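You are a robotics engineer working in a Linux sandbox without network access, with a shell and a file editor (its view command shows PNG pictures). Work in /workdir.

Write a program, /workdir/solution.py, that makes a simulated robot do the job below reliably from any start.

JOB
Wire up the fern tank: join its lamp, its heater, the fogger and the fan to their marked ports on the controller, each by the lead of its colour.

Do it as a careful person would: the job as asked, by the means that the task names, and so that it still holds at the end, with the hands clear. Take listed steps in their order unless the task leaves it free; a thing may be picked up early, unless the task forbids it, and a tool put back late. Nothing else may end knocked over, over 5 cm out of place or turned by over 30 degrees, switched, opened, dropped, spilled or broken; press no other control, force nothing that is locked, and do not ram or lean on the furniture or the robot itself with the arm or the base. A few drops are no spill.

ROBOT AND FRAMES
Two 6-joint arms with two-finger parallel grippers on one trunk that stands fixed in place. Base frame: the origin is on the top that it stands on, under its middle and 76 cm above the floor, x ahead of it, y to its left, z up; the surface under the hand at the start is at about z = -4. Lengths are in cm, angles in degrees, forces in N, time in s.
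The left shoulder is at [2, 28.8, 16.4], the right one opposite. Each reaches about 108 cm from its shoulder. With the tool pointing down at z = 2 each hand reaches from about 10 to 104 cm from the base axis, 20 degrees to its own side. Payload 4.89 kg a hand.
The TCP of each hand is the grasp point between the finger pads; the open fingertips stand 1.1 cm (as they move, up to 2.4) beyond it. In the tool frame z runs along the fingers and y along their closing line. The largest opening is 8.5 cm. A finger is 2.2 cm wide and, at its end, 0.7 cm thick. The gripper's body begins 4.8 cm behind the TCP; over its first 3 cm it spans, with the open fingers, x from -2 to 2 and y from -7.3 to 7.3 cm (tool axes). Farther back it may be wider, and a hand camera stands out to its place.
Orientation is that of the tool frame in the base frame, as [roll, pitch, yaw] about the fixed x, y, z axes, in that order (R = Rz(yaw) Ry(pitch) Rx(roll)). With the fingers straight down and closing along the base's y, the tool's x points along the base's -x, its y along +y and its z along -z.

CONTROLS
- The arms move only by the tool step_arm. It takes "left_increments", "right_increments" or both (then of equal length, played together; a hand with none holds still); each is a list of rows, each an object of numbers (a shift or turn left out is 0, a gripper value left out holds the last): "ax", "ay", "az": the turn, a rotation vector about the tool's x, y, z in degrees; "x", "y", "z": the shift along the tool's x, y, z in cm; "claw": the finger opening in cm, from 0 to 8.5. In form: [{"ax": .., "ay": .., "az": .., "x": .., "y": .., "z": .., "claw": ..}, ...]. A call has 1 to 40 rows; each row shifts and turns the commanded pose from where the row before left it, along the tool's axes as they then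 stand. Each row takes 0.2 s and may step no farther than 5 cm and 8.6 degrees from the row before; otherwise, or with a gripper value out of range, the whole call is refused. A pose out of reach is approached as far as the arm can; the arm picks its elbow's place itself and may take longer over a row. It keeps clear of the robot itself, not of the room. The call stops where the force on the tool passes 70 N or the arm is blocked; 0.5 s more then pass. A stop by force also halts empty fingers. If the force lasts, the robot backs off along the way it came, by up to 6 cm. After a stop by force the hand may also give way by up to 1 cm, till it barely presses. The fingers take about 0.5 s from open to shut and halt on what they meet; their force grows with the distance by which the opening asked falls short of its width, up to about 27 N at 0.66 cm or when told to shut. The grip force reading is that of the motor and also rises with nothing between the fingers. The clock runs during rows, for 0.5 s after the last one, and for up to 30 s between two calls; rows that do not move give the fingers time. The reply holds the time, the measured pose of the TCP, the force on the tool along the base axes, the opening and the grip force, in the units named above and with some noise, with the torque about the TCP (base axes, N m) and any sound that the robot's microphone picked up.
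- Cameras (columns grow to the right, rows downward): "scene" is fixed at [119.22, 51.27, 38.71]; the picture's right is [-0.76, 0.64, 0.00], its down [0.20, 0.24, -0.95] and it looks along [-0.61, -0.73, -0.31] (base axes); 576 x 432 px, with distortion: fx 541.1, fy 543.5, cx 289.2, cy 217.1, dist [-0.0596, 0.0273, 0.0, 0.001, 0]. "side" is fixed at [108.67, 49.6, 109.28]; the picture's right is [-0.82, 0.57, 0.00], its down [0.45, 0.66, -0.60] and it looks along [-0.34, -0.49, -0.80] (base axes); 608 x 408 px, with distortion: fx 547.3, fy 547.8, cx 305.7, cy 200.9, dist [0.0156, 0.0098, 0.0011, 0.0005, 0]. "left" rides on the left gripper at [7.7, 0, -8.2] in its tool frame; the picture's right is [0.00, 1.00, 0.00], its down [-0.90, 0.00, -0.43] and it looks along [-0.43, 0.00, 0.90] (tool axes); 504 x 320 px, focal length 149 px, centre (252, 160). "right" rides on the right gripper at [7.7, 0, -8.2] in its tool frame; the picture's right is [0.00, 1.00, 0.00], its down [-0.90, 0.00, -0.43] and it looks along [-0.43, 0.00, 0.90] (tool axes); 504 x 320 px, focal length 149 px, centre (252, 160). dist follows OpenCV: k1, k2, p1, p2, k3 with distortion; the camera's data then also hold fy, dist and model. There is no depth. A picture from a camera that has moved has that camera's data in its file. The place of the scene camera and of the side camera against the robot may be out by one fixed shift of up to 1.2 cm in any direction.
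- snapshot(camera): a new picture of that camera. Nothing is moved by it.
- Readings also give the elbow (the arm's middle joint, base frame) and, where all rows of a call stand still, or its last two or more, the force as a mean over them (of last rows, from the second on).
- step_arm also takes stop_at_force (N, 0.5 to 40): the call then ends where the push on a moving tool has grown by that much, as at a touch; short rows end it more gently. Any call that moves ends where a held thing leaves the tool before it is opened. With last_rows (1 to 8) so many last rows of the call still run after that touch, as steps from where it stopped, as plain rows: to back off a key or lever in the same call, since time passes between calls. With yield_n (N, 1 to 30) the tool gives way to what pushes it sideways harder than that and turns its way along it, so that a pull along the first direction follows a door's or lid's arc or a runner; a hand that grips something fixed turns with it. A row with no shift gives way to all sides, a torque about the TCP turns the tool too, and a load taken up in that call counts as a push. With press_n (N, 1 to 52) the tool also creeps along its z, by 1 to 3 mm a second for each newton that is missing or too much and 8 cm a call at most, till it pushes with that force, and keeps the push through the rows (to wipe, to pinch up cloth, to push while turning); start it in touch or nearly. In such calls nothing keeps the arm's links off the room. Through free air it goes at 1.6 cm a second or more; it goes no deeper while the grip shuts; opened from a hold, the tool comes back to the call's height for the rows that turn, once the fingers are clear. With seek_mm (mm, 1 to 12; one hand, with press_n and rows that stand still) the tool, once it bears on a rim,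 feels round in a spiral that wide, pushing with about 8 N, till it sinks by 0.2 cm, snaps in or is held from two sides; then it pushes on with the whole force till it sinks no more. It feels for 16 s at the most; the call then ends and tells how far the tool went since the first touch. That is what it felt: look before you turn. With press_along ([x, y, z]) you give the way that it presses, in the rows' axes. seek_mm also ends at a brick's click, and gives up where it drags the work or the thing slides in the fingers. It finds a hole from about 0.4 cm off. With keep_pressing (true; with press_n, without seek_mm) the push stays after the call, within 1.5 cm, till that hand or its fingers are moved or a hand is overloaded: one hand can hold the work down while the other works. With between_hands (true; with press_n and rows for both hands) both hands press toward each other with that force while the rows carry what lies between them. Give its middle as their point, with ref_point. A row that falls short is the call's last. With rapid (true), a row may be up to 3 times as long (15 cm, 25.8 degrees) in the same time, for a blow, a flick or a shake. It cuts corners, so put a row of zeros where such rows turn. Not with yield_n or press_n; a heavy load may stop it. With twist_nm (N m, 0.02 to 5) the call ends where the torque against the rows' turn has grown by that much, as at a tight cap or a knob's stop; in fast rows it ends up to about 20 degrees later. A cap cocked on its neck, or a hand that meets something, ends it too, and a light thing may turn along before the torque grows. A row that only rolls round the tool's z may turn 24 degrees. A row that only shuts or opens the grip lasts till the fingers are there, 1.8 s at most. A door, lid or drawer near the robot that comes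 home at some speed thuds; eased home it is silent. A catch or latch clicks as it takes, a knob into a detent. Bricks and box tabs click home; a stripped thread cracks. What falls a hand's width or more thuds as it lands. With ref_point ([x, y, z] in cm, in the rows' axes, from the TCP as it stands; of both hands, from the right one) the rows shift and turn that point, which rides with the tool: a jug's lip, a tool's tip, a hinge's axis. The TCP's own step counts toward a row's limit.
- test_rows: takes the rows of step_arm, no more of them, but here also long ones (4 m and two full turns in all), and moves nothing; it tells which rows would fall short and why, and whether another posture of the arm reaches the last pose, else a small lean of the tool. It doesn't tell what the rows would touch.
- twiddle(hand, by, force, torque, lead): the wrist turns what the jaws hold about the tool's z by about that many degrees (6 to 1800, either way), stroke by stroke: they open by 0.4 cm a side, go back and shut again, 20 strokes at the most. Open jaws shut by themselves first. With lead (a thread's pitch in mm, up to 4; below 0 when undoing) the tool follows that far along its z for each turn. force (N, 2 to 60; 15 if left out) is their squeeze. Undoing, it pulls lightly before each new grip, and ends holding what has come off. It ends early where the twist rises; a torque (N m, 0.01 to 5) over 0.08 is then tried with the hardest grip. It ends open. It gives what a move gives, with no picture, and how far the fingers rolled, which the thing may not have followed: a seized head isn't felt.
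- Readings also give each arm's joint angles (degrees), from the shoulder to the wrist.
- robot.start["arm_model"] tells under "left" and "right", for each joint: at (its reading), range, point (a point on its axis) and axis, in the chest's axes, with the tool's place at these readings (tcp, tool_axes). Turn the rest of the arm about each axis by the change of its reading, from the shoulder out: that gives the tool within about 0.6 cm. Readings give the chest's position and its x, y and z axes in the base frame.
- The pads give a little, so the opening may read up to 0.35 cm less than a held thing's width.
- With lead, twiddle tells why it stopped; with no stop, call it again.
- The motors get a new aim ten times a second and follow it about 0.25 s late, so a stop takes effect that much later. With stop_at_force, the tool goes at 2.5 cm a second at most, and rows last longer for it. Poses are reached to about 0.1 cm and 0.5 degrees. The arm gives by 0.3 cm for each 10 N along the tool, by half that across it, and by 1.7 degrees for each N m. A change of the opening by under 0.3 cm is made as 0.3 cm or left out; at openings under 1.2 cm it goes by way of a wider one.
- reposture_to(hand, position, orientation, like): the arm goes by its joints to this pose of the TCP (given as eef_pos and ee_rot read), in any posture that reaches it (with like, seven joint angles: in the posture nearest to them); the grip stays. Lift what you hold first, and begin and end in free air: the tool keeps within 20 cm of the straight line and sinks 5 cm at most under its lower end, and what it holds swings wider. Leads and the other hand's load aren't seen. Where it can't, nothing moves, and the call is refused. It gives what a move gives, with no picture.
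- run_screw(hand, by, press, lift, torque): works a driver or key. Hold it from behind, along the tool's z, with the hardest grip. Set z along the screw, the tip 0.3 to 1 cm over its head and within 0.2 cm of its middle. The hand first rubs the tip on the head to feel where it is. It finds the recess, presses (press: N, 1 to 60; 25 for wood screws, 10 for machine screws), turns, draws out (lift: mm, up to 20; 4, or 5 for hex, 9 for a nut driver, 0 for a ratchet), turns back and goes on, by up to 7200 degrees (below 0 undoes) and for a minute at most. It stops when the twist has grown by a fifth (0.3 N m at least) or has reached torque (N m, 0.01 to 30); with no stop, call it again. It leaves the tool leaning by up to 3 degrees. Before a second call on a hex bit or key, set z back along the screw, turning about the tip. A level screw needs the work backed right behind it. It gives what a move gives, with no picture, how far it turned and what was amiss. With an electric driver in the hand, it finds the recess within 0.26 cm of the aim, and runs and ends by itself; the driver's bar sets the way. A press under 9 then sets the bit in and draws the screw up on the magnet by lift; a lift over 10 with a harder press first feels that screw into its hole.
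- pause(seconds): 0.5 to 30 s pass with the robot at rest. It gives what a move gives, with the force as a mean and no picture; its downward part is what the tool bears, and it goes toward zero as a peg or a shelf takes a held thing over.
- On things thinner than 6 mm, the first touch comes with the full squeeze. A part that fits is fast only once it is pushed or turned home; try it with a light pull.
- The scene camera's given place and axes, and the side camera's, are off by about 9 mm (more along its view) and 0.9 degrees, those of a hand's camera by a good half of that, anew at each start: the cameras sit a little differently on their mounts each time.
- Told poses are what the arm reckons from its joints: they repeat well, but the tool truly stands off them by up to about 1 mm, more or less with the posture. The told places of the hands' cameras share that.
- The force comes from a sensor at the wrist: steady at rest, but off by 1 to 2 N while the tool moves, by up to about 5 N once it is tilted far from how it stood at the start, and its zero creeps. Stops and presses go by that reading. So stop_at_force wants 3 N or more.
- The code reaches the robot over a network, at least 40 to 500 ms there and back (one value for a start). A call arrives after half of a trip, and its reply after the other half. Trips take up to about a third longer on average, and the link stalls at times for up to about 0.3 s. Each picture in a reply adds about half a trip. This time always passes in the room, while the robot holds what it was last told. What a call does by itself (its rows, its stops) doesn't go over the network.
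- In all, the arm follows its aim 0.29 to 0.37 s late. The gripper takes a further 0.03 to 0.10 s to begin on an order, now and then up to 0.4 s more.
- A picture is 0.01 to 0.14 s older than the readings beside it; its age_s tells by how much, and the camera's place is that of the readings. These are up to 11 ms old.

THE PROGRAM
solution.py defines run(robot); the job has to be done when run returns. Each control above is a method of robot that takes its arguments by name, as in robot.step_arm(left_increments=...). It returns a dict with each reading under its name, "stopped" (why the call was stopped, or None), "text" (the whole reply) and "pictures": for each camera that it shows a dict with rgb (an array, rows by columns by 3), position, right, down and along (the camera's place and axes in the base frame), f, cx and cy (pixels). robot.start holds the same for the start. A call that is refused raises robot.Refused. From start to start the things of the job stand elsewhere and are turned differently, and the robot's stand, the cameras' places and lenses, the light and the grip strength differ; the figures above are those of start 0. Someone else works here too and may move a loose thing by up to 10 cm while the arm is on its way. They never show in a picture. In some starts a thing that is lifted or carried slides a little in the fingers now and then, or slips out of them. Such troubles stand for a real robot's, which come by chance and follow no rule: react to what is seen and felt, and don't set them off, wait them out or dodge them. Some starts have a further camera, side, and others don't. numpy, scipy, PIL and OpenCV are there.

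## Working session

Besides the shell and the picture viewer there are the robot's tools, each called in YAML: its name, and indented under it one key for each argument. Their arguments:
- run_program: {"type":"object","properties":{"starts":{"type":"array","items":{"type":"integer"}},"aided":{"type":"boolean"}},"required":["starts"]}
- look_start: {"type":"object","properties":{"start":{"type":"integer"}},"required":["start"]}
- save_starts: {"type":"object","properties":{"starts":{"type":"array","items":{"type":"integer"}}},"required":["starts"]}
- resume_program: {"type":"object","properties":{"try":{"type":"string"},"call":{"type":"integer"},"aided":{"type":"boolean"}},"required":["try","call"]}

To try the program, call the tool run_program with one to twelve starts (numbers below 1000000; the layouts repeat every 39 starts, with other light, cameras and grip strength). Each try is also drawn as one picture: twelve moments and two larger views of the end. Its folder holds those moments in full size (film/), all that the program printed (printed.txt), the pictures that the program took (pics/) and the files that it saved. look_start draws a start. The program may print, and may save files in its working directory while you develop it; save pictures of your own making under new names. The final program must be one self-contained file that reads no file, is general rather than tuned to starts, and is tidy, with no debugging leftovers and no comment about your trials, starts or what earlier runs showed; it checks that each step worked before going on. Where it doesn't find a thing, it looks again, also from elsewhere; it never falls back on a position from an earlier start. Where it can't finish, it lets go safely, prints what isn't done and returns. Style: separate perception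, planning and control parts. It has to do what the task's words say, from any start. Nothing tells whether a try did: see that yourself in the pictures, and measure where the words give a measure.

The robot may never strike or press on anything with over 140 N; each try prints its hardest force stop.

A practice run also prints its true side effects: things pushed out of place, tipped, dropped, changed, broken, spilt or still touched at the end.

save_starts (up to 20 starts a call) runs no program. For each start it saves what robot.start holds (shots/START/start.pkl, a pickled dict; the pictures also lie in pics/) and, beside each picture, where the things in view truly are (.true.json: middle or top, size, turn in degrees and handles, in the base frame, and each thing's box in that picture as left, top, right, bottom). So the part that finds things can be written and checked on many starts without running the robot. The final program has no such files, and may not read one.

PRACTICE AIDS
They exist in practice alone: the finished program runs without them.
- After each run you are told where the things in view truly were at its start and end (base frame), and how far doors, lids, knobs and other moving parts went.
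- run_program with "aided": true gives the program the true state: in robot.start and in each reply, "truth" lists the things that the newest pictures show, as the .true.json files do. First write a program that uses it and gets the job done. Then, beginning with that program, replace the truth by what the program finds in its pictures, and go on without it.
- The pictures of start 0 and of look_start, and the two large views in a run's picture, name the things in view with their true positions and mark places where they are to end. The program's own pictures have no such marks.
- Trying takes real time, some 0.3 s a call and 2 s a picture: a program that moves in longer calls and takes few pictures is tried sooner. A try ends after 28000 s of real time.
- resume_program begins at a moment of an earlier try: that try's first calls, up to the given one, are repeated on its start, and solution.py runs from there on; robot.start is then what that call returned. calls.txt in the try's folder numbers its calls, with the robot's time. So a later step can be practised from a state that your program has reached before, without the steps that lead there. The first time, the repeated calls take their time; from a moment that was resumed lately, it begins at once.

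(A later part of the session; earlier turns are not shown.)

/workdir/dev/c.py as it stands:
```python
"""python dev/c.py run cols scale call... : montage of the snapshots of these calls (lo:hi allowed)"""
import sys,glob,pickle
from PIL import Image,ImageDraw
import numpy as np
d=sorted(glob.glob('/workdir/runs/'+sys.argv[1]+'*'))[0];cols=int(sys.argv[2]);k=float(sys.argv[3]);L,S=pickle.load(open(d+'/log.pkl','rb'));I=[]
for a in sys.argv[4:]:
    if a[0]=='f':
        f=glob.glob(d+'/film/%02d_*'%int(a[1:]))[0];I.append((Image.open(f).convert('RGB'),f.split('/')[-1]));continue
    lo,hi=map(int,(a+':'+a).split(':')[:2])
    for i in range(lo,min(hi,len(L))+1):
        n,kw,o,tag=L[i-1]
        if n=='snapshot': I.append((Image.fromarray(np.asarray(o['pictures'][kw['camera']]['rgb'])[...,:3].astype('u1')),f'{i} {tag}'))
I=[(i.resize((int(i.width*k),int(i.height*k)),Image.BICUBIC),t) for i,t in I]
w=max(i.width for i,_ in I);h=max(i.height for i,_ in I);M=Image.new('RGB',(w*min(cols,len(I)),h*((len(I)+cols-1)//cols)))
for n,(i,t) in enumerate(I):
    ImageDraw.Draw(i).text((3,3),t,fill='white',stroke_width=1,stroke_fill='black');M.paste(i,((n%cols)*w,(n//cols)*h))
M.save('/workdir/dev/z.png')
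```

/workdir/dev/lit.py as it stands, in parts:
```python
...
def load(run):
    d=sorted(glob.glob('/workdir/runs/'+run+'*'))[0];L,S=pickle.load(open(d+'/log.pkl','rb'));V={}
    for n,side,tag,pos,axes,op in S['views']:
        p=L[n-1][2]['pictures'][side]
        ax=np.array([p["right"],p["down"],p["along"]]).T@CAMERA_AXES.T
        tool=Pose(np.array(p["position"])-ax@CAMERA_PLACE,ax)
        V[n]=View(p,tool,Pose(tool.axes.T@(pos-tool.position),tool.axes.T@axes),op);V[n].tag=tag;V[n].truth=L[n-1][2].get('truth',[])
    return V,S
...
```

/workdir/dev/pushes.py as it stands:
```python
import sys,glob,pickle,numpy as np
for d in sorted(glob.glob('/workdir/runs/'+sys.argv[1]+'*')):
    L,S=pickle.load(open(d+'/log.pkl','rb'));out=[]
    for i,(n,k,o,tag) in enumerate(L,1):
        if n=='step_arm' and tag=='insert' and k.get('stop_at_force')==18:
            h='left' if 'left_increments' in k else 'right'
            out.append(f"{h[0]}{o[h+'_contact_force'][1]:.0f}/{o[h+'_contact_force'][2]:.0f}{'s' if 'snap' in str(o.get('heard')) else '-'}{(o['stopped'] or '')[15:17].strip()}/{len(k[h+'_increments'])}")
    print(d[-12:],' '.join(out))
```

```bash
cd /workdir; for d in runs/044_*; do echo == $d $(grep -h "ODD\|SLID" $d/notes.txt | grep -v lay_down | tr '\n' ';'); done; python dev/pushes.py 044
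```

```text
== runs/044_start131
== runs/044_start133
== runs/044_start134 SLID #194 pick 0.1,-0.1,-0.0,-6.4;
== runs/044_start135
== runs/044_start136
== runs/044_start138
== runs/044_start139 SLID #114 aim -0.0,-0.1,-0.1,6.9;SLID #120 insert 0.1,-0.0,-0.1,-6.9;SLID #121 insert -0.0,-0.0,-0.1,6.9;
== runs/044_start140
== runs/044_start141
== runs/044_start142
== runs/044_start143
== runs/044_start144
044_start131 r2/-1s16/18 r4/-3s17/17 l2/-1s16/17 l3/-1s15/18 l3/-1s14/17 l2/-0s15/18 l3/-1s15/18 l3/-0s14/17
044_start133 r2/-0s16/17 r5/-2s18/18 l0/-1s15/18 l0/-1s15/18 l0/-2s15/17 l2/-2s14/18 l1/-2s15/17 l2/-2s14/18
044_start134 r2/-1s16/17 r2/-1s17/17 l2/1s15/17 l-1/-0s16/17 l3/-1s15/17 l2/0s15/17 l1/-1s18/18 l2/0s14/17
044_start135 r3/0s15/17 r5/-2s17/17 l1/-1s16/18 l1/-1s16/17 l1/-4s14/17 l1/-1s15/18 l-1/-0s16/18 l2/-2s15/18
044_start136 r2/-2s17/17 r-2/-2s16/18 l0/-0s15/18 l1/-1s15/17 l1/0s14/17 l2/-0s14/18 l1/-1s13/17 l1/-1s14/18
044_start138 r1/2s16/17 r5/0s17/18 l2/1s17/18 l2/1s16/18 l3/2s14/17 l2/-0s14/17 l3/1s15/18 l3/0s15/18
044_start139 r4/-3s17/18 r6/-4s17/17 l2/0s13/17 l2/0-10/18 l3/0s15/17 l2/0s15/18 l3/1s18/18 l3/-0s14/17
044_start140 r2/-0s17/17 r6/-2s18/18 l2/-1s15/18 l2/-2s15/17 l2/-1s15/17 l1/-1s15/17 l0/-0s14/17 l1/-0s14/17
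044_start141 r2/-2s17/18 r6/-3s18/18 l1/-0s14/18 l2/-1s14/17 l2/-1s14/18 l1/0s15/17 l0/0s14/17 l0/-1s13/18
044_start142 r3/-1s15/17 r6/-2s17/17 l-1/-2s16/17 l2/-4s14/17 l1/-5s15/18 l1/-2s14/17 l1/-1s15/17 l0/-2s13/18
044_start143 r3/-2s15/17 r7/-4s16/18 l2/1s16/18 l3/1s14/18 l3/1s15/18 l2/0s14/17 l3/1s15/18 l3/1s15/18
044_start144 r4/-0s15/18 r5/-1s17/18 l2/-2s16/17 l3/0s16/18 l2/-1s15/18 l2/-2s15/17 l2/-1s15/18 l2/-1s15/17
```

run_program:
  starts: [146,147,148,149,151,152,153,154,155,125,137,168]
  aided: true

```text
start 146: the program ran to its end; ended at 447 s after 268 calls; force stops 0; side effects: none; picture: runs/045_start146/film.png
truly, at the start (base frame, cm): blue lead middle [62.9, -16.3, -2.7]; blue barrel plug middle [89.0, -17.1, -2.3], turned 78.0 degrees; blue barrel plug middle [36.9, -15.5, -2.3], turned -80.0 degrees; yellow lead middle [67.1, -13.0, -2.7]; yellow barrel plug middle [93.1, -13.8, -2.3], turned 82.0 degrees; yellow barrel plug middle [41.0, -12.2, -2.3], turned -80.0 degrees; green lead middle [63.1, -9.5, -2.7]; green barrel plug middle [89.2, -10.3, -2.3], turned 86.0 degrees; green barrel plug middle [37.1, -8.7, -2.3], turned -83.0 degrees; red lead middle [67.2, -6.2, -2.7]; red barrel plug middle [93.3, -7.0, -2.3], turned 84.0 degrees; red barrel plug middle [41.2, -5.4, -2.3], turned -77.0 degrees; airing fan middle [32.2, -24.6, 3.9], turned 178.0 degrees; fogger middle [44.7, -24.9, 6.0], turned 178.0 degrees; climate set board middle [64.9, -17.6, -1.2], turned 178.0 degrees; controller middle [72.7, -25.8, 0.5], turned 178.0 degrees
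truly, at the end (base frame, cm): blue lead middle [60.3, -7.3, -1.6]; blue barrel plug middle [75.1, -19.5, 0.4], turned 178.0 degrees; blue barrel plug middle [44.9, -18.6, 0.0], turned 178.0 degrees; yellow lead middle [86.6, -7.7, 2.9]; yellow barrel plug middle [89.9, -19.8, 13.4], turned -5.0 degrees; yellow barrel plug middle [79.6, -19.6, 0.4], turned 177.0 degrees; green lead middle [50.1, -7.9, -1.7]; green barrel plug middle [66.1, -19.2, 0.4], turned -113.0 degrees; green barrel plug middle [32.4, -18.2, 0.0], turned 151.0 degrees; red lead middle [79.1, -6.7, -1.8]; red barrel plug middle [89.9, -19.9, -0.4], turned -6.0 degrees; red barrel plug middle [70.6, -19.4, 0.4], turned 11.0 degrees; fern tank middle [95.2, -26.5, 6.5], turned 178.0 degrees; dial middle [120.0, -41.0, 16.8], turned to 0.0 degrees (shut 0.0, open 355.0); kitchen timer middle [120.0, -41.0, 13.7], turned -180.0 degrees; yellow t-shirt middle [87.9, -46.0, -0.8], its own corners (two of the hem, then the upper outer ends) [[87.5, -38.1, -3.9], [88.3, -45.3, -3.9], [78.1, -50.9, -3.9], [95.6, -40.5, -3.9]], the middle of its top edge [85.7, -54.4, -3.5], 20% lying open
truly, parts that move: kitchen scale tare button slides from 0 (shut) to 2 (open) mm: -0 at the start, -0 to -0 on the way, -0 at the end; dial turns from 0 (shut) to 355 (open) degrees: 0 at the start, 0 to 0 on the way, 0 at the end
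Taking the yellow lead again: the plug needs a better grasp.
All four leads are plugged in at both ends.
end 447.2 s 268 calls; filled 8

start 147: the program ran to its end; ended at 895 s after 469 calls; force stops 0; side effects: none; picture: runs/045_start147/film.png
truly, at the start (base frame, cm): blue lead middle [65.5, -18.0, -2.7]; blue barrel plug middle [91.6, -18.0, -2.3], turned 77.0 degrees; blue barrel plug middle [39.4, -18.0, -2.3], turned -77.0 degrees; yellow lead middle [69.5, -14.5, -2.7]; yellow barrel plug middle [95.6, -14.6, -2.3], turned 79.0 degrees; yellow barrel plug middle [43.4, -14.6, -2.3], turned -77.0 degrees; green lead middle [65.5, -11.2, -2.7]; green barrel plug middle [91.6, -11.2, -2.3], turned 84.0 degrees; green barrel plug middle [39.4, -11.2, -2.3], turned -79.0 degrees; red lead middle [69.5, -7.8, -2.7]; red barrel plug middle [95.6, -7.8, -2.3], turned 84.0 degrees; red barrel plug middle [43.4, -7.8, -2.3], turned -72.0 degrees; airing fan middle [35.0, -27.2, 3.9], turned -180.0 degrees; fogger middle [47.5, -27.2, 6.0], turned -180.0 degrees; plant guide card middle [-12.1, -23.3, 6.8], turned 82.0 degrees
truly, at the end (base frame, cm): blue lead middle [62.6, -9.2, -1.7]; blue barrel plug middle [77.8, -20.9, 0.4], turned 180.0 degrees; blue barrel plug middle [47.5, -20.8, 0.0], turned 180.0 degrees; yellow lead middle [91.6, -7.5, -2.5]; yellow barrel plug middle [99.0, -19.8, -2.3], turned 127.0 degrees; yellow barrel plug middle [82.3, -20.9, 0.4], turned 173.0 degrees; green lead middle [51.1, -10.5, -1.8]; green barrel plug middle [68.8, -20.8, 0.4], turned -138.0 degrees; green barrel plug middle [35.0, -20.8, 0.0], turned -143.0 degrees; red lead middle [81.9, -7.7, -1.9]; red barrel plug middle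 [92.6, -20.5, -0.4], turned -4.0 degrees; red barrel plug middle [73.3, -20.9, 0.4], turned 123.0 degrees; fern tank middle [98.0, -27.0, 6.5], turned 180.0 degrees; dial middle [125.0, -41.0, 16.8], turned to 0.0 degrees (shut 0.0, open 355.0); kitchen timer middle [125.0, -41.0, 13.7], turned -180.0 degrees; yellow t-shirt middle [92.9, -46.0, -0.8], its own corners (two of the hem, then the upper outer ends) [[92.5, -38.1, -3.9], [93.3, -45.3, -3.9], [83.1, -50.9, -3.9], [100.6, -40.5, -3.9]], the middle of its top edge [90.7, -54.4, -3.5], 20% lying open
truly, parts that move: dial turns from 0 (shut) to 355 (open) degrees: 0 at the start, 0 to 0 on the way, 0 at the end
 ! #85 insert  row 16  
 ! #86 insert  row 9 ( 
 ! #87 insert  row 5 ( 
 ! #89 insert  row 11  
 ! #90 insert  row 7 ( 
Taking the blue lead again: the fingers missed the plug.
 DRAG #195
Taking the blue lead again: the plug could not be taken where it lay.
 ! #296 find thud  
 DRAG #311
Taking the yellow lead again: the plug could not be taken where it lay.
 DRAG #321
Taking the yellow lead again: the plug could not be taken where it lay.
 DRAG #331
Taking the yellow lead again: the plug could not be taken where it lay.
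 DRAG #341
Taking the yellow lead again: the plug could not be taken where it lay.
 DRAG #351
Taking the yellow lead again: the plug could not be taken where it lay.
 DRAG #361
Taking the yellow lead again: the plug could not be taken where it lay.
 DRAG #371
Taking the yellow lead again: the plug could not be taken where it lay.
 DRAG #395
Taking the yellow lead again: the plug could not be taken where it lay.
 DRAG #405
Taking the yellow lead again: the plug could not be taken where it lay.
 ! #413 drag_clear   leant
 ! #414 drag_clear   leant
Taking the yellow lead again: the right arm met something.
 DRAG #426
Taking the yellow lead again: the plug could not be taken where it lay.
 DRAG #436
Taking the yellow lead again: the plug could not be taken where it lay.
 DRAG #446
Taking the yellow lead again: the plug could not be taken where it lay.
 DRAG #456
Taking the yellow lead again: the plug could not be taken where it lay.
Not done: no plug in the lamp.
end 894.9 s 469 calls; filled 7

start 148: the program ran to its end; ended at 452 s after 270 calls; force stops 0; side effects: none; picture: runs/045_start148/film.png
truly, at the start (base frame, cm): blue lead middle [65.5, -18.0, -2.7]; blue barrel plug middle [91.6, -18.0, -2.3], turned 77.0 degrees; blue barrel plug middle [39.4, -18.0, -2.3], turned -77.0 degrees; yellow lead middle [69.5, -14.5, -2.7]; yellow barrel plug middle [95.6, -14.6, -2.3], turned 79.0 degrees; yellow barrel plug middle [43.4, -14.6, -2.3], turned -77.0 degrees; green lead middle [65.5, -11.1, -2.7]; green barrel plug middle [91.6, -11.2, -2.3], turned 84.0 degrees; green barrel plug middle [39.4, -11.2, -2.3], turned -79.0 degrees; red lead middle [69.5, -7.8, -2.7]; red barrel plug middle [95.6, -7.8, -2.3], turned 84.0 degrees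; red barrel plug middle [43.4, -7.8, -2.3], turned -72.0 degrees; airing fan middle [35.0, -27.2, 3.9], turned -180.0 degrees; fogger middle [47.5, -27.2, 6.0], turned -180.0 degrees; climate set board middle [67.5, -19.2, -1.2], turned -180.0 degrees; controller middle [75.5, -27.2, 0.5], turned -180.0 degrees
truly, at the end (base frame, cm): blue lead middle [62.4, -9.1, -1.5]; blue barrel plug middle [77.8, -20.8, 0.4], turned -180.0 degrees; blue barrel plug middle [47.5, -20.8, 0.0], turned -180.0 degrees; yellow lead middle [88.9, -8.5, 3.0]; yellow barrel plug middle [92.5, -20.7, 13.4], turned -3.0 degrees; yellow barrel plug middle [82.3, -20.8, 0.4], turned 179.0 degrees; green lead middle [52.1, -10.1, -1.8]; green barrel plug middle [68.8, -20.8, 0.4], turned -174.0 degrees; green barrel plug middle [35.0, -20.8, 0.0], turned -95.0 degrees; red lead middle [81.3, -7.9, -1.8]; red barrel plug middle [92.5, -20.7, -0.4], turned -2.0 degrees; red barrel plug middle [73.3, -20.8, 0.4], turned 28.0 degrees; fern tank middle [98.0, -27.2, 6.5], turned -180.0 degrees; dial middle [125.0, -41.0, 16.8], turned to 0.0 degrees (shut 0.0, open 355.0); kitchen timer middle [125.0, -41.0, 13.7], turned -180.0 degrees; yellow t-shirt middle [93.0, -46.0, -0.8], its own corners (two of the hem, then the upper outer ends) [[92.5, -38.1, -3.9], [93.3, -45.3, -3.9], [83.1, -50.9, -3.9], [100.6, -40.5, -3.9]], the middle of its top edge [90.7, -54.3, -3.5], 20% lying open
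truly, parts that move: dial turns from 0 (shut) to 355 (open) degrees: 0 at the start, 0 to 0 on the way, 0 at the end
Taking the yellow lead again: the plug needs a better grasp.
All four leads are plugged in at both ends.
end 452.3 s 270 calls; filled 8

start 149: the program ran to its end; ended at 467 s after 264 calls; force stops 0; side effects: none; picture: runs/045_start149/film.png
truly, at the start (base frame, cm): blue lead middle [65.5, -18.0, -2.7]; blue barrel plug middle [91.6, -18.0, -2.3], turned 45.0 degrees; blue barrel plug middle [39.4, -18.0, -2.3], turned -65.0 degrees; yellow lead middle [69.5, -14.5, -2.7]; yellow barrel plug middle [95.6, -14.6, -2.3], turned 63.0 degrees; yellow barrel plug middle [43.4, -14.6, -2.3], turned -58.0 degrees; green lead middle [65.5, -11.2, -2.7]; green barrel plug middle [91.6, -11.2, -2.3], turned 74.0 degrees; green barrel plug middle [39.4, -11.2, -2.3], turned -45.0 degrees; red lead middle [69.5, -7.8, -2.7]; red barrel plug middle [95.6, -7.8, -2.3], turned 80.0 degrees; red barrel plug middle [43.4, -7.8, -2.3], turned -26.0 degrees; fogger middle [47.7, -26.8, 6.0], turned 177.0 degrees; airing fan middle [35.0, -27.2, 3.9], turned -180.0 degrees; climate set board middle [67.5, -19.2, -1.2], turned -180.0 degrees; controller middle [75.5, -27.2, 0.5], turned -180.0 degrees
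truly, at the end (base frame, cm): blue lead middle [62.8, -8.9, -1.6]; blue barrel plug middle [77.8, -20.8, 0.4], turned 179.0 degrees; blue barrel plug middle [48.0, -20.7, 0.0], turned 178.0 degrees; yellow lead middle [89.2, -8.6, 3.0]; yellow barrel plug middle [92.5, -20.8, 13.4], turned -2.0 degrees; yellow barrel plug middle [82.3, -20.8, 0.4], turned 175.0 degrees; green lead middle [52.2, -10.0, -1.8]; green barrel plug middle [68.8, -20.8, 0.4], turned -155.0 degrees; green barrel plug middle [35.0, -20.8, 0.0], turned 129.0 degrees; red lead middle [81.5, -7.9, -1.8]; red barrel plug middle [92.5, -20.8, -0.4], turned -2.0 degrees; red barrel plug middle [73.3, -20.8, 0.4], turned 127.0 degrees; fern tank middle [98.0, -27.3, 6.5], turned 180.0 degrees; dial middle [125.0, -41.0, 16.8], turned to 0.0 degrees (shut 0.0, open 355.0); kitchen timer middle [125.0, -41.0, 13.7], turned -180.0 degrees; yellow t-shirt middle [92.9, -46.0, -0.8], its own corners (two of the hem, then the upper outer ends) [[92.5, -38.1, -3.9], [93.3, -45.3, -3.9], [83.1, -50.9, -3.9], [100.6, -40.5, -3.9]], the middle of its top edge [90.7, -54.4, -3.5], 20% lying open
truly, parts that move: dial turns from 0 (shut) to 355 (open) degrees: 0 at the start, 0 to 0 on the way, 0 at the end
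Taking the yellow lead again: the plug needs a better grasp.
All four leads are plugged in at both ends.
end 466.8 s 264 calls; filled 8

start 151: the program ran to its end; ended at 404 s after 246 calls; force stops 0; side effects: none; picture: runs/045_start151/film.png
truly, at the start (base frame, cm): blue lead middle [65.5, -18.0, -2.7]; blue barrel plug middle [91.6, -18.0, -2.3], turned 45.0 degrees; blue barrel plug middle [39.4, -18.0, -2.3], turned -65.0 degrees; yellow lead middle [69.5, -14.5, -2.7]; yellow barrel plug middle [95.6, -14.6, -2.3], turned 63.0 degrees; yellow barrel plug middle [43.4, -14.6, -2.3], turned -58.0 degrees; green lead middle [65.5, -11.2, -2.7]; green barrel plug middle [91.6, -11.2, -2.3], turned 74.0 degrees; green barrel plug middle [39.4, -11.2, -2.3], turned -45.0 degrees; red lead middle [69.5, -7.8, -2.7]; red barrel plug middle [95.6, -7.8, -2.3], turned 80.0 degrees; red barrel plug middle [43.4, -7.8, -2.3], turned -26.0 degrees; fogger middle [47.7, -26.8, 6.0], turned 177.0 degrees; airing fan middle [35.0, -27.2, 3.9], turned -180.0 degrees; climate set board middle [67.5, -19.2, -1.2], turned -180.0 degrees; controller middle [75.5, -27.2, 0.5], turned -180.0 degrees
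truly, at the end (base frame, cm): blue lead middle [62.5, -9.0, -1.5]; blue barrel plug middle [77.8, -20.8, 0.4], turned -180.0 degrees; blue barrel plug middle [47.9, -20.7, 0.0], turned 180.0 degrees; yellow lead middle [88.6, -8.6, 2.9]; yellow barrel plug middle [92.5, -20.7, 13.4], turned -2.0 degrees; yellow barrel plug middle [82.3, -20.8, 0.4], turned 176.0 degrees; green lead middle [51.9, -10.1, -1.8]; green barrel plug middle [68.7, -20.8, 0.4], turned -150.0 degrees; green barrel plug middle [35.0, -20.8, 0.0], turned -178.0 degrees; red lead middle [81.3, -7.9, -1.8]; red barrel plug middle [92.5, -20.7, -0.4], turned -2.0 degrees; red barrel plug middle [73.2, -20.8, 0.4], turned 157.0 degrees; fern tank middle [98.0, -27.2, 6.5], turned 180.0 degrees; dial middle [125.0, -41.0, 16.8], turned to 0.0 degrees (shut 0.0, open 355.0); kitchen timer middle [125.0, -41.0, 13.7], turned -180.0 degrees; yellow t-shirt middle [92.9, -46.0, -0.8], its own corners (two of the hem, then the upper outer ends) [[92.5, -38.1, -3.9], [93.3, -45.3, -3.9], [83.1, -50.9, -3.9], [100.6, -40.5, -3.9]], the middle of its top edge [90.7, -54.4, -3.5], 20% lying open
truly, parts that move: dial turns from 0 (shut) to 355 (open) degrees: 0 at the start, 0 to 0 on the way, 0 at the end
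All four leads are plugged in at both ends.
end 403.5 s 246 calls; filled 8

start 152: the program ran to its end; ended at 479 s after 250 calls; force stops 0; side effects: none; picture: runs/045_start152/film.png
truly, at the start (base frame, cm): blue lead middle [65.5, -18.0, -2.7]; blue barrel plug middle [91.6, -18.0, -2.3], turned 77.0 degrees; blue barrel plug middle [39.4, -18.0, -2.3], turned -77.0 degrees; yellow lead middle [69.5, -14.5, -2.7]; yellow barrel plug middle [95.6, -14.6, -2.3], turned 79.0 degrees; yellow barrel plug middle [43.4, -14.6, -2.3], turned -77.0 degrees; green lead middle [65.5, -11.1, -2.7]; green barrel plug middle [91.6, -11.2, -2.3], turned 84.0 degrees; green barrel plug middle [39.4, -11.2, -2.3], turned -79.0 degrees; red lead middle [69.5, -7.8, -2.7]; red barrel plug middle [95.6, -7.8, -2.3], turned 84.0 degrees; red barrel plug middle [43.4, -7.8, -2.3], turned -72.0 degrees; airing fan middle [35.0, -27.2, 3.9], turned -180.0 degrees; fogger middle [47.5, -27.2, 6.0], turned -180.0 degrees; climate set board middle [67.5, -19.2, -1.2], turned -180.0 degrees; controller middle [75.5, -27.2, 0.5], turned -180.0 degrees
truly, at the end (base frame, cm): blue lead middle [62.5, -9.1, -1.5]; blue barrel plug middle [77.7, -20.8, 0.4], turned -180.0 degrees; blue barrel plug middle [47.5, -20.8, 0.0], turned 180.0 degrees; yellow lead middle [88.9, -8.6, 2.9]; yellow barrel plug middle [92.5, -20.8, 13.4], turned -2.0 degrees; yellow barrel plug middle [82.2, -20.8, 0.4], turned 168.0 degrees; green lead middle [52.3, -10.0, -1.8]; green barrel plug middle [68.7, -20.8, 0.3], turned -94.0 degrees; green barrel plug middle [35.0, -20.8, 0.0], turned 28.0 degrees; red lead middle [81.5, -7.9, -1.8]; red barrel plug middle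 [92.5, -20.8, -0.4], turned -2.0 degrees; red barrel plug middle [73.2, -20.8, 0.4], turned 9.0 degrees; fern tank middle [98.0, -27.2, 6.5], turned -180.0 degrees; dial middle [125.0, -41.0, 16.8], turned to 0.0 degrees (shut 0.0, open 355.0); kitchen timer middle [125.0, -41.0, 13.7], turned -180.0 degrees; yellow t-shirt middle [93.0, -46.0, -0.8], its own corners (two of the hem, then the upper outer ends) [[92.5, -38.1, -3.9], [93.3, -45.3, -3.9], [83.1, -50.9, -3.9], [100.6, -40.5, -3.9]], the middle of its top edge [90.7, -54.3, -3.5], 20% lying open
truly, parts that move: kitchen scale tare button slides from 0 (shut) to 2 (open) mm: -0 at the start, -0 to -0 on the way, -0 at the end; dial turns from 0 (shut) to 355 (open) degrees: 0 at the start, 0 to 0 on the way, 0 at the end
All four leads are plugged in at both ends.
end 478.6 s 250 calls; filled 8

start 153: the program ran to its end; ended at 471 s after 268 calls; force stops 0; side effects: none; picture: runs/045_start153/film.png
truly, at the start (base frame, cm): blue lead middle [65.5, -18.0, -2.7]; blue barrel plug middle [91.6, -18.0, -2.3], turned 77.0 degrees; blue barrel plug middle [39.4, -18.0, -2.3], turned -77.0 degrees; yellow lead middle [69.5, -14.5, -2.7]; yellow barrel plug middle [95.6, -14.6, -2.3], turned 79.0 degrees; yellow barrel plug middle [43.4, -14.6, -2.3], turned -77.0 degrees; green lead middle [65.5, -11.1, -2.7]; green barrel plug middle [91.6, -11.2, -2.3], turned 84.0 degrees; green barrel plug middle [39.4, -11.2, -2.3], turned -79.0 degrees; red lead middle [69.5, -7.8, -2.7]; red barrel plug middle [95.6, -7.8, -2.3], turned 84.0 degrees; red barrel plug middle [43.4, -7.8, -2.3], turned -72.0 degrees; airing fan middle [35.0, -27.2, 3.9], turned -180.0 degrees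; fogger middle [47.5, -27.2, 6.0], turned -180.0 degrees; climate set board middle [67.5, -19.2, -1.2], turned -180.0 degrees; controller middle [75.5, -27.2, 0.5], turned -180.0 degrees
truly, at the end (base frame, cm): blue lead middle [62.4, -9.1, -1.5]; blue barrel plug middle [77.8, -20.8, 0.4], turned -180.0 degrees; blue barrel plug middle [47.5, -20.8, 0.0], turned -180.0 degrees; yellow lead middle [88.7, -8.6, 2.9]; yellow barrel plug middle [92.5, -20.7, 13.4], turned -2.0 degrees; yellow barrel plug middle [82.3, -20.8, 0.4], turned 177.0 degrees; green lead middle [52.1, -10.1, -1.7]; green barrel plug middle [68.8, -20.8, 0.4], turned -41.0 degrees; green barrel plug middle [35.0, -20.8, 0.0], turned 8.0 degrees; red lead middle [81.3, -7.9, -1.8]; red barrel plug middle [92.5, -20.7, -0.4], turned -2.0 degrees; red barrel plug middle [73.3, -20.8, 0.4], turned 64.0 degrees; fern tank middle [98.0, -27.2, 6.5], turned -180.0 degrees; dial middle [125.0, -41.0, 16.8], turned to 0.0 degrees (shut 0.0, open 355.0); kitchen timer middle [125.0, -41.0, 13.7], turned -180.0 degrees; yellow t-shirt middle [93.0, -46.0, -0.8], its own corners (two of the hem, then the upper outer ends) [[92.5, -38.1, -3.9], [93.3, -45.3, -3.9], [83.1, -50.9, -3.9], [100.6, -40.5, -3.9]], the middle of its top edge [90.7, -54.3, -3.5], 20% lying open
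truly, parts that move: dial turns from 0 (shut) to 355 (open) degrees: 0 at the start, 0 to 0 on the way, 0 at the end
Taking the yellow lead again: the plug needs a better grasp.
All four leads are plugged in at both ends.
end 471.2 s 268 calls; filled 8

start 154: the program ran to its end; ended at 467 s after 264 calls; force stops 0; side effects: none; picture: runs/045_start154/film.png
truly, at the start (base frame, cm): blue lead middle [65.5, -18.0, -2.7]; blue barrel plug middle [91.6, -18.0, -2.3], turned 41.0 degrees; blue barrel plug middle [39.4, -18.0, -2.3], turned -64.0 degrees; yellow lead middle [69.5, -14.5, -2.7]; yellow barrel plug middle [95.6, -14.6, -2.3], turned 61.0 degrees; yellow barrel plug middle [43.4, -14.6, -2.3], turned -57.0 degrees; green lead middle [65.5, -11.2, -2.7]; green barrel plug middle [91.6, -11.2, -2.3], turned 73.0 degrees; green barrel plug middle [39.4, -11.2, -2.3], turned -41.0 degrees; red lead middle [69.5, -7.8, -2.7]; red barrel plug middle [95.6, -7.8, -2.3], turned 80.0 degrees; red barrel plug middle [43.4, -7.8, -2.3], turned -21.0 degrees; fogger middle [47.7, -26.9, 6.0], turned 178.0 degrees; airing fan middle [35.0, -27.2, 3.9], turned -180.0 degrees; climate set board middle [67.5, -19.2, -1.2], turned -180.0 degrees; controller middle [75.5, -27.2, 0.5], turned -180.0 degrees
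truly, at the end (base frame, cm): blue lead middle [62.9, -8.9, -1.6]; blue barrel plug middle [77.8, -20.8, 0.4], turned 180.0 degrees; blue barrel plug middle [48.0, -20.6, 0.0], turned 178.0 degrees; yellow lead middle [89.0, -8.6, 3.0]; yellow barrel plug middle [92.5, -20.8, 13.4], turned -1.0 degrees; yellow barrel plug middle [82.3, -20.8, 0.4], turned 177.0 degrees; green lead middle [52.5, -10.0, -1.7]; green barrel plug middle [68.8, -20.8, 0.4], turned -48.0 degrees; green barrel plug middle [35.0, -20.8, 0.0], turned -171.0 degrees; red lead middle [81.4, -7.9, -1.8]; red barrel plug middle [92.5, -20.8, -0.4], turned -2.0 degrees; red barrel plug middle [73.3, -20.8, 0.4], turned 72.0 degrees; fern tank middle [98.0, -27.2, 6.5], turned 180.0 degrees; dial middle [125.0, -41.0, 16.8], turned to 0.0 degrees (shut 0.0, open 355.0); kitchen timer middle [125.0, -41.0, 13.7], turned -180.0 degrees; yellow t-shirt middle [92.9, -46.0, -0.8], its own corners (two of the hem, then the upper outer ends) [[92.5, -38.1, -3.9], [93.3, -45.3, -3.9], [83.1, -50.9, -3.9], [100.6, -40.5, -3.9]], the middle of its top edge [90.7, -54.4, -3.5], 20% lying open
truly, parts that move: dial turns from 0 (shut) to 355 (open) degrees: 0 at the start, 0 to 0 on the way, 0 at the end
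Taking the yellow lead again: the plug needs a better grasp.
All four leads are plugged in at both ends.
end 466.5 s 264 calls; filled 8

start 155: the program ran to its end; ended at 429 s after 250 calls; force stops 0; side effects: none; picture: runs/045_start155/film.png
truly, at the start (base frame, cm): blue lead middle [65.5, -18.0, -2.7]; blue barrel plug middle [91.6, -18.0, -2.3], turned 77.0 degrees; blue barrel plug middle [39.4, -18.0, -2.3], turned -77.0 degrees; yellow lead middle [69.5, -14.5, -2.7]; yellow barrel plug middle [95.6, -14.6, -2.3], turned 79.0 degrees; yellow barrel plug middle [43.4, -14.6, -2.3], turned -77.0 degrees; green lead middle [65.5, -11.1, -2.7]; green barrel plug middle [91.6, -11.2, -2.3], turned 84.0 degrees; green barrel plug middle [39.4, -11.2, -2.3], turned -79.0 degrees; red lead middle [69.5, -7.8, -2.7]; red barrel plug middle [95.6, -7.8, -2.3], turned 84.0 degrees; red barrel plug middle [43.4, -7.8, -2.3], turned -72.0 degrees; airing fan middle [35.0, -27.2, 3.9], turned -180.0 degrees; fogger middle [47.5, -27.2, 6.0], turned -180.0 degrees; climate set board middle [67.5, -19.2, -1.2], turned -180.0 degrees; controller middle [75.5, -27.2, 0.5], turned -180.0 degrees
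truly, at the end (base frame, cm): blue lead middle [62.5, -9.1, -1.5]; blue barrel plug middle [77.8, -20.8, 0.4], turned -180.0 degrees; blue barrel plug middle [47.5, -20.8, 0.0], turned -180.0 degrees; yellow lead middle [88.8, -8.6, 2.9]; yellow barrel plug middle [92.6, -20.7, 13.4], turned -1.0 degrees; yellow barrel plug middle [82.3, -20.8, 0.4], turned 177.0 degrees; green lead middle [52.4, -10.0, -1.7]; green barrel plug middle [68.8, -20.8, 0.4], turned -111.0 degrees; green barrel plug middle [35.0, -20.8, 0.0], turned -127.0 degrees; red lead middle [81.8, -7.8, -1.8]; red barrel plug middle [92.6, -20.7, -0.4], turned -2.0 degrees; red barrel plug middle [73.3, -20.8, 0.4], turned 141.0 degrees; fern tank middle [98.1, -27.2, 6.5], turned -180.0 degrees; dial middle [125.0, -41.0, 16.8], turned to 0.0 degrees (shut 0.0, open 355.0); kitchen timer middle [125.0, -41.0, 13.7], turned -180.0 degrees; yellow t-shirt middle [93.0, -46.0, -0.8], its own corners (two of the hem, then the upper outer ends) [[92.5, -38.1, -3.9], [93.3, -45.3, -3.9], [83.1, -50.9, -3.9], [100.6, -40.5, -3.9]], the middle of its top edge [90.7, -54.3, -3.5], 20% lying open
truly, parts that move: kitchen scale tare button slides from 0 (shut) to 2 (open) mm: -0 at the start, -0 to -0 on the way, -0 at the end; dial turns from 0 (shut) to 355 (open) degrees: 0 at the start, 0 to 0 on the way, 0 at the end
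All four leads are plugged in at both ends.
end 429.4 s 250 calls; filled 8

start 125: the program ran to its end; ended at 462 s after 265 calls; force stops 0; side effects: none; picture: runs/045_start125/film.png
truly, at the start (base frame, cm): blue lead middle [66.3, -17.6, -2.7]; blue barrel plug middle [92.4, -19.0, -2.3], turned -73.0 degrees; blue barrel plug middle [40.3, -16.3, -2.3], turned 5.0 degrees; yellow lead middle [70.6, -14.4, -2.7]; yellow barrel plug middle [96.5, -15.8, -2.3], turned -63.0 degrees; yellow barrel plug middle [44.5, -13.1, -2.3], turned 36.0 degrees; green lead middle [66.7, -10.8, -2.7]; green barrel plug middle [92.7, -12.2, -2.3], turned -68.0 degrees; green barrel plug middle [40.6, -9.5, -2.3], turned 64.0 degrees; red lead middle [70.8, -7.6, -2.7]; red barrel plug middle [96.9, -9.0, -2.3], turned 79.0 degrees; red barrel plug middle [44.8, -6.3, -2.3], turned 59.0 degrees; fogger middle [48.0, -25.0, 6.0], turned 175.0 degrees; airing fan middle [35.4, -25.3, 3.9], turned 177.0 degrees; climate set board middle [68.3, -18.9, -1.2], turned 177.0 degrees; controller middle [75.9, -27.3, 0.5], turned 177.0 degrees
truly, at the end (base frame, cm): blue lead middle [63.9, -8.5, -1.6]; blue barrel plug middle [78.4, -21.1, 0.4], turned 177.0 degrees; blue barrel plug middle [48.4, -19.5, 0.0], turned 176.0 degrees; yellow lead middle [90.1, -9.4, 3.0]; yellow barrel plug middle [93.2, -21.8, 13.4], turned -4.0 degrees; yellow barrel plug middle [82.9, -21.3, 0.4], turned 177.0 degrees; green lead middle [53.4, -9.0, -1.7]; green barrel plug middle [69.4, -20.6, 0.4], turned -119.0 degrees; green barrel plug middle [35.7, -18.9, 0.0], turned 29.0 degrees; red lead middle [82.7, -8.4, -1.8]; red barrel plug middle [93.2,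 -21.8, -0.4], turned -4.0 degrees; red barrel plug middle [73.9, -20.9, 0.4], turned 72.0 degrees; fern tank middle [98.3, -28.5, 6.5], turned 177.0 degrees; dial middle [125.0, -41.0, 16.8], turned to 0.0 degrees (shut 0.0, open 355.0); kitchen timer middle [125.0, -41.0, 13.7], turned -180.0 degrees; yellow t-shirt middle [92.9, -46.0, -0.8], its own corners (two of the hem, then the upper outer ends) [[92.5, -38.1, -3.9], [93.3, -45.3, -3.9], [83.1, -50.9, -3.9], [100.6, -40.5, -3.9]], the middle of its top edge [90.7, -54.4, -3.5], 20% lying open
truly, parts that move: dial turns from 0 (shut) to 355 (open) degrees: 0 at the start, 0 to 0 on the way, 0 at the end
Taking the yellow lead again: the plug needs a better grasp.
All four leads are plugged in at both ends.
end 461.7 s 265 calls; filled 8

start 137: the program ran to its end; ended at 439 s after 247 calls; force stops 0; side effects: none; picture: runs/045_start137/film.png
truly, at the start (base frame, cm): blue lead middle [66.0, -16.8, -2.7]; blue barrel plug middle [92.1, -17.5, -2.3], turned -81.0 degrees; blue barrel plug middle [40.0, -16.1, -2.3], turned 74.0 degrees; yellow lead middle [70.2, -13.5, -2.7]; yellow barrel plug middle [96.2, -14.2, -2.3], turned -81.0 degrees; yellow barrel plug middle [44.1, -12.8, -2.3], turned 77.0 degrees; green lead middle [66.2, -10.0, -2.7]; green barrel plug middle [92.3, -10.7, -2.3], turned -85.0 degrees; green barrel plug middle [40.1, -9.3, -2.3], turned 82.0 degrees; red lead middle [70.3, -6.7, -2.7]; red barrel plug middle [96.4, -7.4, -2.3], turned -65.0 degrees; red barrel plug middle [44.2, -6.0, -2.3], turned 79.0 degrees; fogger middle [47.7, -24.6, 6.0], turned 180.0 degrees; airing fan middle [35.3, -25.2, 3.9], turned 178.0 degrees; climate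 set board middle [68.0, -18.1, -1.2], turned 178.0 degrees; controller middle [75.8, -26.3, 0.5], turned 178.0 degrees
truly, at the end (base frame, cm): blue lead middle [63.0, -7.8, -1.5]; blue barrel plug middle [78.2, -20.0, 0.4], turned 178.0 degrees; blue barrel plug middle [47.9, -19.1, 0.0], turned 179.0 degrees; yellow lead middle [89.8, -8.0, 3.0]; yellow barrel plug middle [93.0, -20.3, 13.4], turned -3.0 degrees; yellow barrel plug middle [82.7, -20.1, 0.4], turned 176.0 degrees; green lead middle [52.9, -8.5, -1.7]; green barrel plug middle [69.2, -19.7, 0.4], turned -121.0 degrees; green barrel plug middle [35.5, -18.8, 0.0], turned -3.0 degrees; red lead middle [82.2, -7.2, -1.8]; red barrel plug middle [93.0, -20.3, -0.4], turned -2.0 degrees; red barrel plug middle [73.7, -19.8, 0.4], turned 25.0 degrees; fern tank middle [98.3, -26.9, 6.5], turned 178.0 degrees; dial middle [125.0, -41.0, 16.8], turned to 0.0 degrees (shut 0.0, open 355.0); kitchen timer middle [125.0, -41.0, 13.7], turned -180.0 degrees; yellow t-shirt middle [92.9, -46.0, -0.8], its own corners (two of the hem, then the upper outer ends) [[92.5, -38.1, -3.9], [93.3, -45.3, -3.9], [83.1, -50.9, -3.9], [100.6, -40.5, -3.9]], the middle of its top edge [90.7, -54.4, -3.5], 20% lying open
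truly, parts that move: dial turns from 0 (shut) to 355 (open) degrees: 0 at the start, 0 to 0 on the way, 0 at the end
 ! #179 lay_down  row 7 ( 
 MOVED #216 insert fogger 0.0,-1.0,0.0,-1.0
All four leads are plugged in at both ends.
end 439.3 s 247 calls; filled 8

start 168: the program ran to its end; ended at 37 s after 22 calls; force stops 0; side effects: none; picture: runs/045_start168/film.png
truly, at the start (base frame, cm): blue lead middle [61.2, -22.8, -2.7]; blue barrel plug middle [87.2, -22.2, -2.3], turned 82.0 degrees; blue barrel plug middle [35.1, -23.4, -2.3], turned -77.0 degrees; yellow lead middle [65.1, -19.2, -2.7]; yellow barrel plug middle [91.2, -18.7, -2.3], turned 85.0 degrees; yellow barrel plug middle [39.0, -19.9, -2.3], turned -77.0 degrees; green lead middle [61.0, -15.9, -2.7]; green barrel plug middle [87.1, -15.4, -2.3], turned 89.0 degrees; green barrel plug middle [34.9, -16.6, -2.3], turned -80.0 degrees; red lead middle [64.9, -12.5, -2.7]; red barrel plug middle [91.0, -11.9, -2.3], turned 87.0 degrees; red barrel plug middle [38.9, -13.1, -2.3], turned -74.0 degrees; airing fan middle [30.9, -32.7, 3.9], turned -179.0 degrees; fogger middle [43.4, -32.4, 6.0], turned -179.0 degrees
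truly, at the end (base frame, cm): blue lead middle [61.2, -22.8, -2.7]; blue barrel plug middle [87.2, -22.2, -2.3], turned 82.0 degrees; blue barrel plug middle [35.1, -23.4, -2.3], turned -77.0 degrees; yellow lead middle [65.1, -19.2, -2.7]; yellow barrel plug middle [91.2, -18.7, -2.3], turned 85.0 degrees; yellow barrel plug middle [39.0, -19.9, -2.3], turned -77.0 degrees; green lead middle [61.0, -15.9, -2.7]; green barrel plug middle [87.1, -15.4, -2.3], turned 89.0 degrees; green barrel plug middle [34.9, -16.6, -2.3], turned -80.0 degrees; red lead middle [64.9, -12.5, -2.7]; red barrel plug middle [91.0, -11.9, -2.3], turned 87.0 degrees; red barrel plug middle [38.9, -13.1, -2.3], turned -74.0 degrees; airing fan middle [30.9, -32.7, 3.9], turned -179.0 degrees; fogger middle [43.4, -32.4, 6.0], turned -179.0 degrees
 ! #21   row 8 ( leant
 ! #22    leant
Stopped: the right arm met something.
Not done: no plug in the controller's lamp port, the controller's heater port, the controller's fogger port, the controller's fan port, the lamp, the heater, the fogger, the fan.
end 36.5 s 22 calls; filled 0
```

```bash
cd /workdir; for d in runs/045_*; do echo == $d $(grep -h "ODD\|SLID" $d/notes.txt | grep -v lay_down | tr '\n' ';'); done
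```

```text
== runs/045_start125 SLID #189 pick 0.1,-0.1,-0.1,-6.4;
== runs/045_start137
== runs/045_start146
== runs/045_start147 #189 336s found blue -35.3,0.8 -159 sc 0.61 ('0.5,-0.1,0.1', 90) ODD;#305 528s found yellow 24.1,2.4 -121 sc 0.49 ('-0.6,-1.0,0.1', 90) ODD;
== runs/045_start148
== runs/045_start149 SLID #189 pick 0.6,-0.3,0.0,-4.0;
== runs/045_start151
== runs/045_start152
== runs/045_start153
== runs/045_start154
== runs/045_start155
== runs/045_start168
```

```bash
cd /workdir && python - <<'E'
import pickle,glob,numpy as np
L,S=pickle.load(open('runs/045_start168/log.pkl','rb'))
for i in (19,20,21):
    n,k,o,t=L[i];print(i+1,len(k.get('right_increments',[])),o['right_joint angles'],o['right_eef_pos'],o['right_elbow'],o['stopped'])
    if i==20: print([l for l in o['text'].split('\n') if 'leant' in l])
seen={}
for d in sorted(glob.glob('runs/04[2-5]_*')):
    L,S=pickle.load(open(d+'/log.pkl','rb'));o=L[0][2]
    print(d[-3:],o['right_joint angles'],o['right_eef_pos'],np.round(S['bench'][0][:2],1))
E
python dev/c.py 045_start168 2 1 f0 f9 f10 f11
```

```text
20 0 [5.4, -35.4, 0.0, 114.1, 78.8, 90.0, 5.4] [28.47, -26.4, 34.48] [-18.51, -43.61, 51.12] None
21 14 [5.5, -35.6, 0.0, 120.7, 105.4, 85.6, 5.1] [36.44, -23.75, 35.17] [-18.7, -43.72, 50.99] stopped in row 8 (right hand): the arm was blocked (forearm on something outside); the commanded pose is now the measured one
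['the right forearm leant on something, up to 77 N']
22 5 [5.5, -35.4, 0.0, 116.8, 91.1, 87.9, 5.3] [32.58, -25.11, 34.71] [-18.6, -43.59, 51.09] None
106 [-21.0, -27.3, 0.0, 136.9, 109.8, 90.1, -21.0] [36.46, -39.35, 16.8] [ 71.8 -21.4]
t15 [-3.5, -25.9, 0.0, 129.0, 103.2, 90.0, -3.6] [36.45, -30.48, 21.52] [ 71.  -21.9]
t28 [-21.0, -27.3, 0.0, 136.9, 109.6, 90.0, -20.9] [36.39, -39.3, 16.79] [ 71.7 -21.7]
t33 [0.4, 0.8, 0.0, 116.5, 117.1, 90.2, 0.5] [51.23, -28.33, 16.65] [ 75.2 -22.3]
rt4 [0.4, 0.9, 0.0, 116.5, 117.0, 90.2, 0.5] [51.16, -28.35, 16.55] [ 75.7 -21.8]
t67 [-20.9, -27.3, 0.0, 136.9, 109.6, 90.0, -21.0] [36.39, -39.28, 16.77] [ 72.  -21.3]
117 [-3.9, -26.3, 0.0, 129.3, 103.0, 90.0, -4.0] [36.22, -30.63, 21.46] [ 75.3 -21.7]
118 [-4.8, -27.1, 0.0, 129.7, 102.5, 89.9, -4.8] [35.94, -31.07, 21.52] [ 77.2 -22.9]
119 [0.4, 0.9, 0.0, 116.5, 116.9, 90.1, 0.6] [51.15, -28.37, 16.56] [ 76.9 -21.4]
120 [-21.0, -27.3, 0.0, 136.9, 109.6, 90.0, -21.0] [36.41, -39.29, 16.8] [ 71.1 -21.8]
122 [0.5, 0.7, 0.0, 116.4, 117.1, 90.0, 0.5] [51.28, -28.19, 16.8] [ 76.3 -20.4]
123 [9.6, -30.5, 0.0, 131.2, 100.7, 90.0, 9.5] [30.33, -24.3, 21.49] [ 77.2 -22.1]
124 [-4.3, -26.6, 0.0, 129.4, 102.8, 90.0, -4.4] [36.09, -30.84, 21.49] [ 76.8 -21.9]
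126 [9.8, -30.4, 0.0, 131.3, 100.8, 90.1, 9.6] [30.28, -24.27, 21.45] [ 77.  -21.2]
127 [-2.9, -25.1, 0.0, 128.7, 103.6, 90.0, -2.9] [36.72, -30.14, 21.48] [ 76.  -21.6]
128 [0.5, 0.8, 0.0, 116.4, 117.1, 90.0, 0.5] [51.26, -28.19, 16.76] [ 76.3 -22.1]
129 [-21.1, -24.9, 0.0, 128.6, 103.7, 90.0, -21.1] [39.01, -40.37, 21.49] [ 71.2 -27. ]
130 [-0.6, -22.8, 0.0, 127.5, 104.7, 89.9, -0.6] [37.59, -28.86, 21.47] [ 71.  -25.8]
131 [-3.4, -25.7, 0.0, 129.0, 103.3, 90.0, -3.4] [36.51, -30.37, 21.49] [ 77.3 -21.4]
133 [0.4, 0.9, 0.0, 116.4, 117.1, 90.1, 0.5] [51.28, -28.3, 16.67] [ 77.  -22.5]
134 [0.5, 0.9, 0.0, 116.6, 116.9, 90.2, 0.5] [51.1, -28.28, 16.52] [ 76.4 -22.6]
135 [0.5, 0.8, 0.0, 116.4, 117.1, 90.1, 0.5] [51.33, -28.26, 16.77] [ 76.9 -22.4]
136 [-13.5, -18.7, 0.0, 124.9, 106.3, 90.0, -13.6] [42.23, -36.97, 21.49] [ 73.6 -20.8]
138 [9.7, -30.4, 0.0, 131.2, 100.8, 90.0, 9.7] [30.35, -24.24, 21.51] [ 76.5 -21.6]
139 [0.5, 0.8, 0.0, 116.4, 117.1, 90.0, 0.5] [51.31, -28.15, 16.79] [ 76.5 -22.1]
140 [0.5, 0.7, 0.0, 116.4, 117.1, 90.0, 0.5] [51.33, -28.24, 16.8] [ 77.3 -21.4]
141 [0.4, 0.8, 0.0, 116.7, 117.0, 90.2, 0.6] [51.05, -28.31, 16.52] [ 76.1 -21.2]
142 [-2.6, -24.8, 0.0, 128.5, 103.7, 90.0, -2.6] [36.86, -29.96, 21.52] [ 77.4 -22.1]
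143 [-0.4, -22.6, 0.0, 127.3, 104.7, 90.0, -0.5] [37.67, -28.85, 21.49] [ 71.2 -26.4]
144 [-20.9, -27.4, 0.0, 136.9, 109.6, 90.0, -21.0] [36.39, -39.26, 16.81] [ 70.8 -22.1]
125 [0.4, 0.8, 0.0, 116.4, 117.1, 90.0, 0.5] [51.33, -28.24, 16.79] [ 75.9 -22.3]
137 [0.5, 0.8, 0.0, 116.4, 117.1, 90.0, 0.4] [51.31, -28.18, 16.79] [ 75.7 -21.4]
146 [-21.0, -27.4, 0.0, 136.8, 109.5, 90.0, -21.1] [36.42, -39.33, 16.91] [ 72.9 -20.7]
147 [7.1, -34.4, 0.0, 129.4, 95.0, 90.0, 7.0] [29.19, -25.62, 23.87] [ 75.2 -22.7]
148 [-4.5, -26.8, 0.0, 129.5, 102.7, 90.0, -4.6] [36.01, -30.93, 21.52] [ 75.6 -22.2]
149 [0.5, 0.8, 0.0, 116.5, 117.1, 90.1, 0.5] [51.25, -28.27, 16.68] [ 75.2 -22.7]
151 [0.4, 0.8, 0.0, 116.5, 117.0, 90.1, 0.5] [51.21, -28.33, 16.62] [ 75.5 -22. ]
152 [-4.8, -27.1, 0.0, 129.7, 102.6, 90.0, -4.8] [35.91, -31.04, 21.48] [ 75.4 -22.2]
153 [-2.8, -25.0, 0.0, 128.6, 103.6, 89.9, -2.6] [36.78, -30.06, 21.48] [ 75.5 -22.3]
154 [0.5, 0.8, 0.0, 116.5, 117.1, 90.1, 0.5] [51.23, -28.3, 16.63] [ 75.5 -22.2]
155 [-3.5, -25.8, 0.0, 129.0, 103.2, 90.0, -3.5] [36.45, -30.41, 21.5] [ 75.6 -22.4]
168 [5.4, -35.4, 0.0, 114.1, 78.7, 90.0, 5.4] [28.47, -26.41, 34.48] [ 71.  -26.7]
```

View /workdir/dev/z.png

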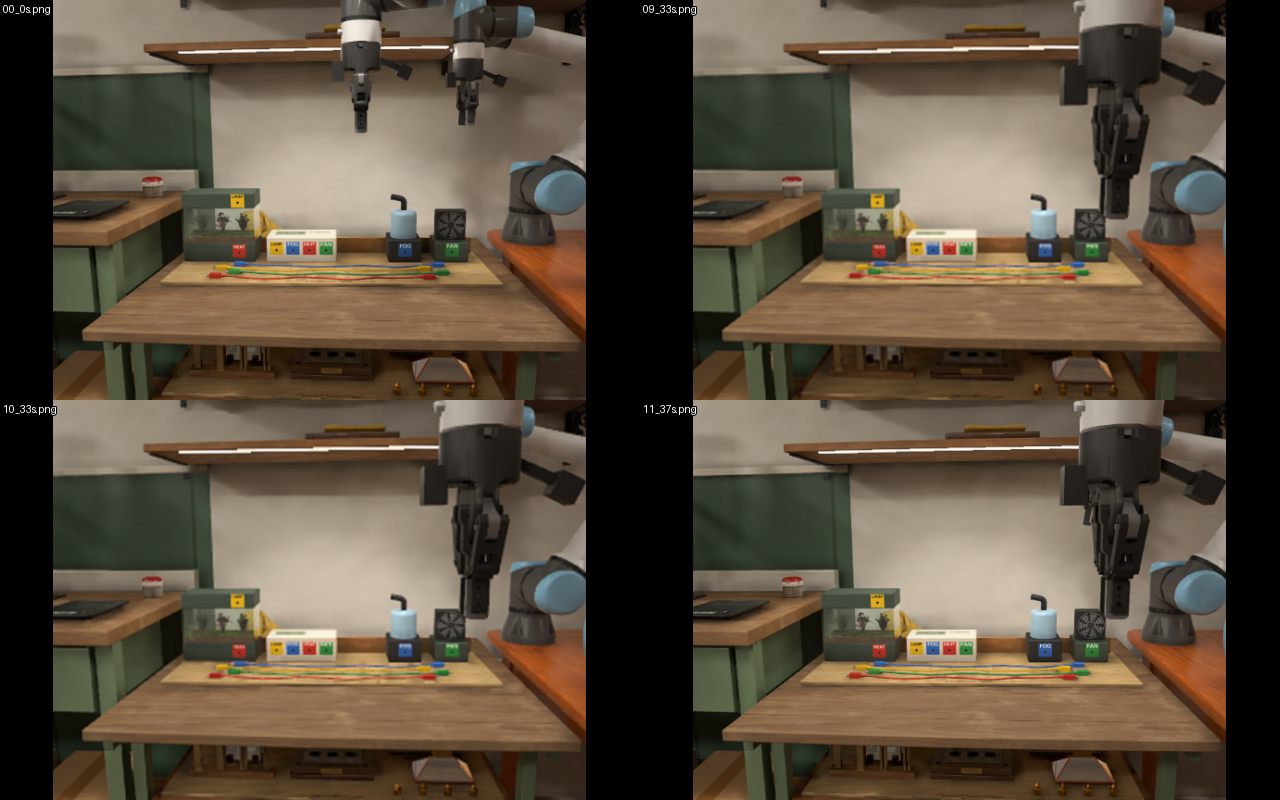

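```bash
cd /workdir && ls -t dev | head -70 | tr '\n' ' '; echo; ls shots | tr '\n' ' '; grep -l -i "bracket\|shelf" dev/*.py
```

```text
z.png crowd.py old_marks.py lit.py pushes.py fault3.py along.pkl t_along.py t_head.py fault2.py spy.py t_tr.py fault.py t_wide.py skews.py t.py mkf aim.py cov.py gap.py inh.py c.py lay.py z2.png lib2.py lg.py v.py ba.py mk exp1.py t5.py lib.py t4.py t3.py t2.py t1.py cols.py m1.png collect.py reach.py rt.py optroute.py model.py fitb.py head.py route_def.py probe_def.py poses.py clear.py tri2.py zoom.py chk.py ortho.py tri.py kin.py mont.py summ.py 
0 1 10 11 12 13 14 15 16 17 18 19 2 21 22 23 24 25 26 27 28 29 3 30 31 32 33 34 35 36 37 38 4 47 5 6 7 9 dev/clear.py
dev/model.py
```

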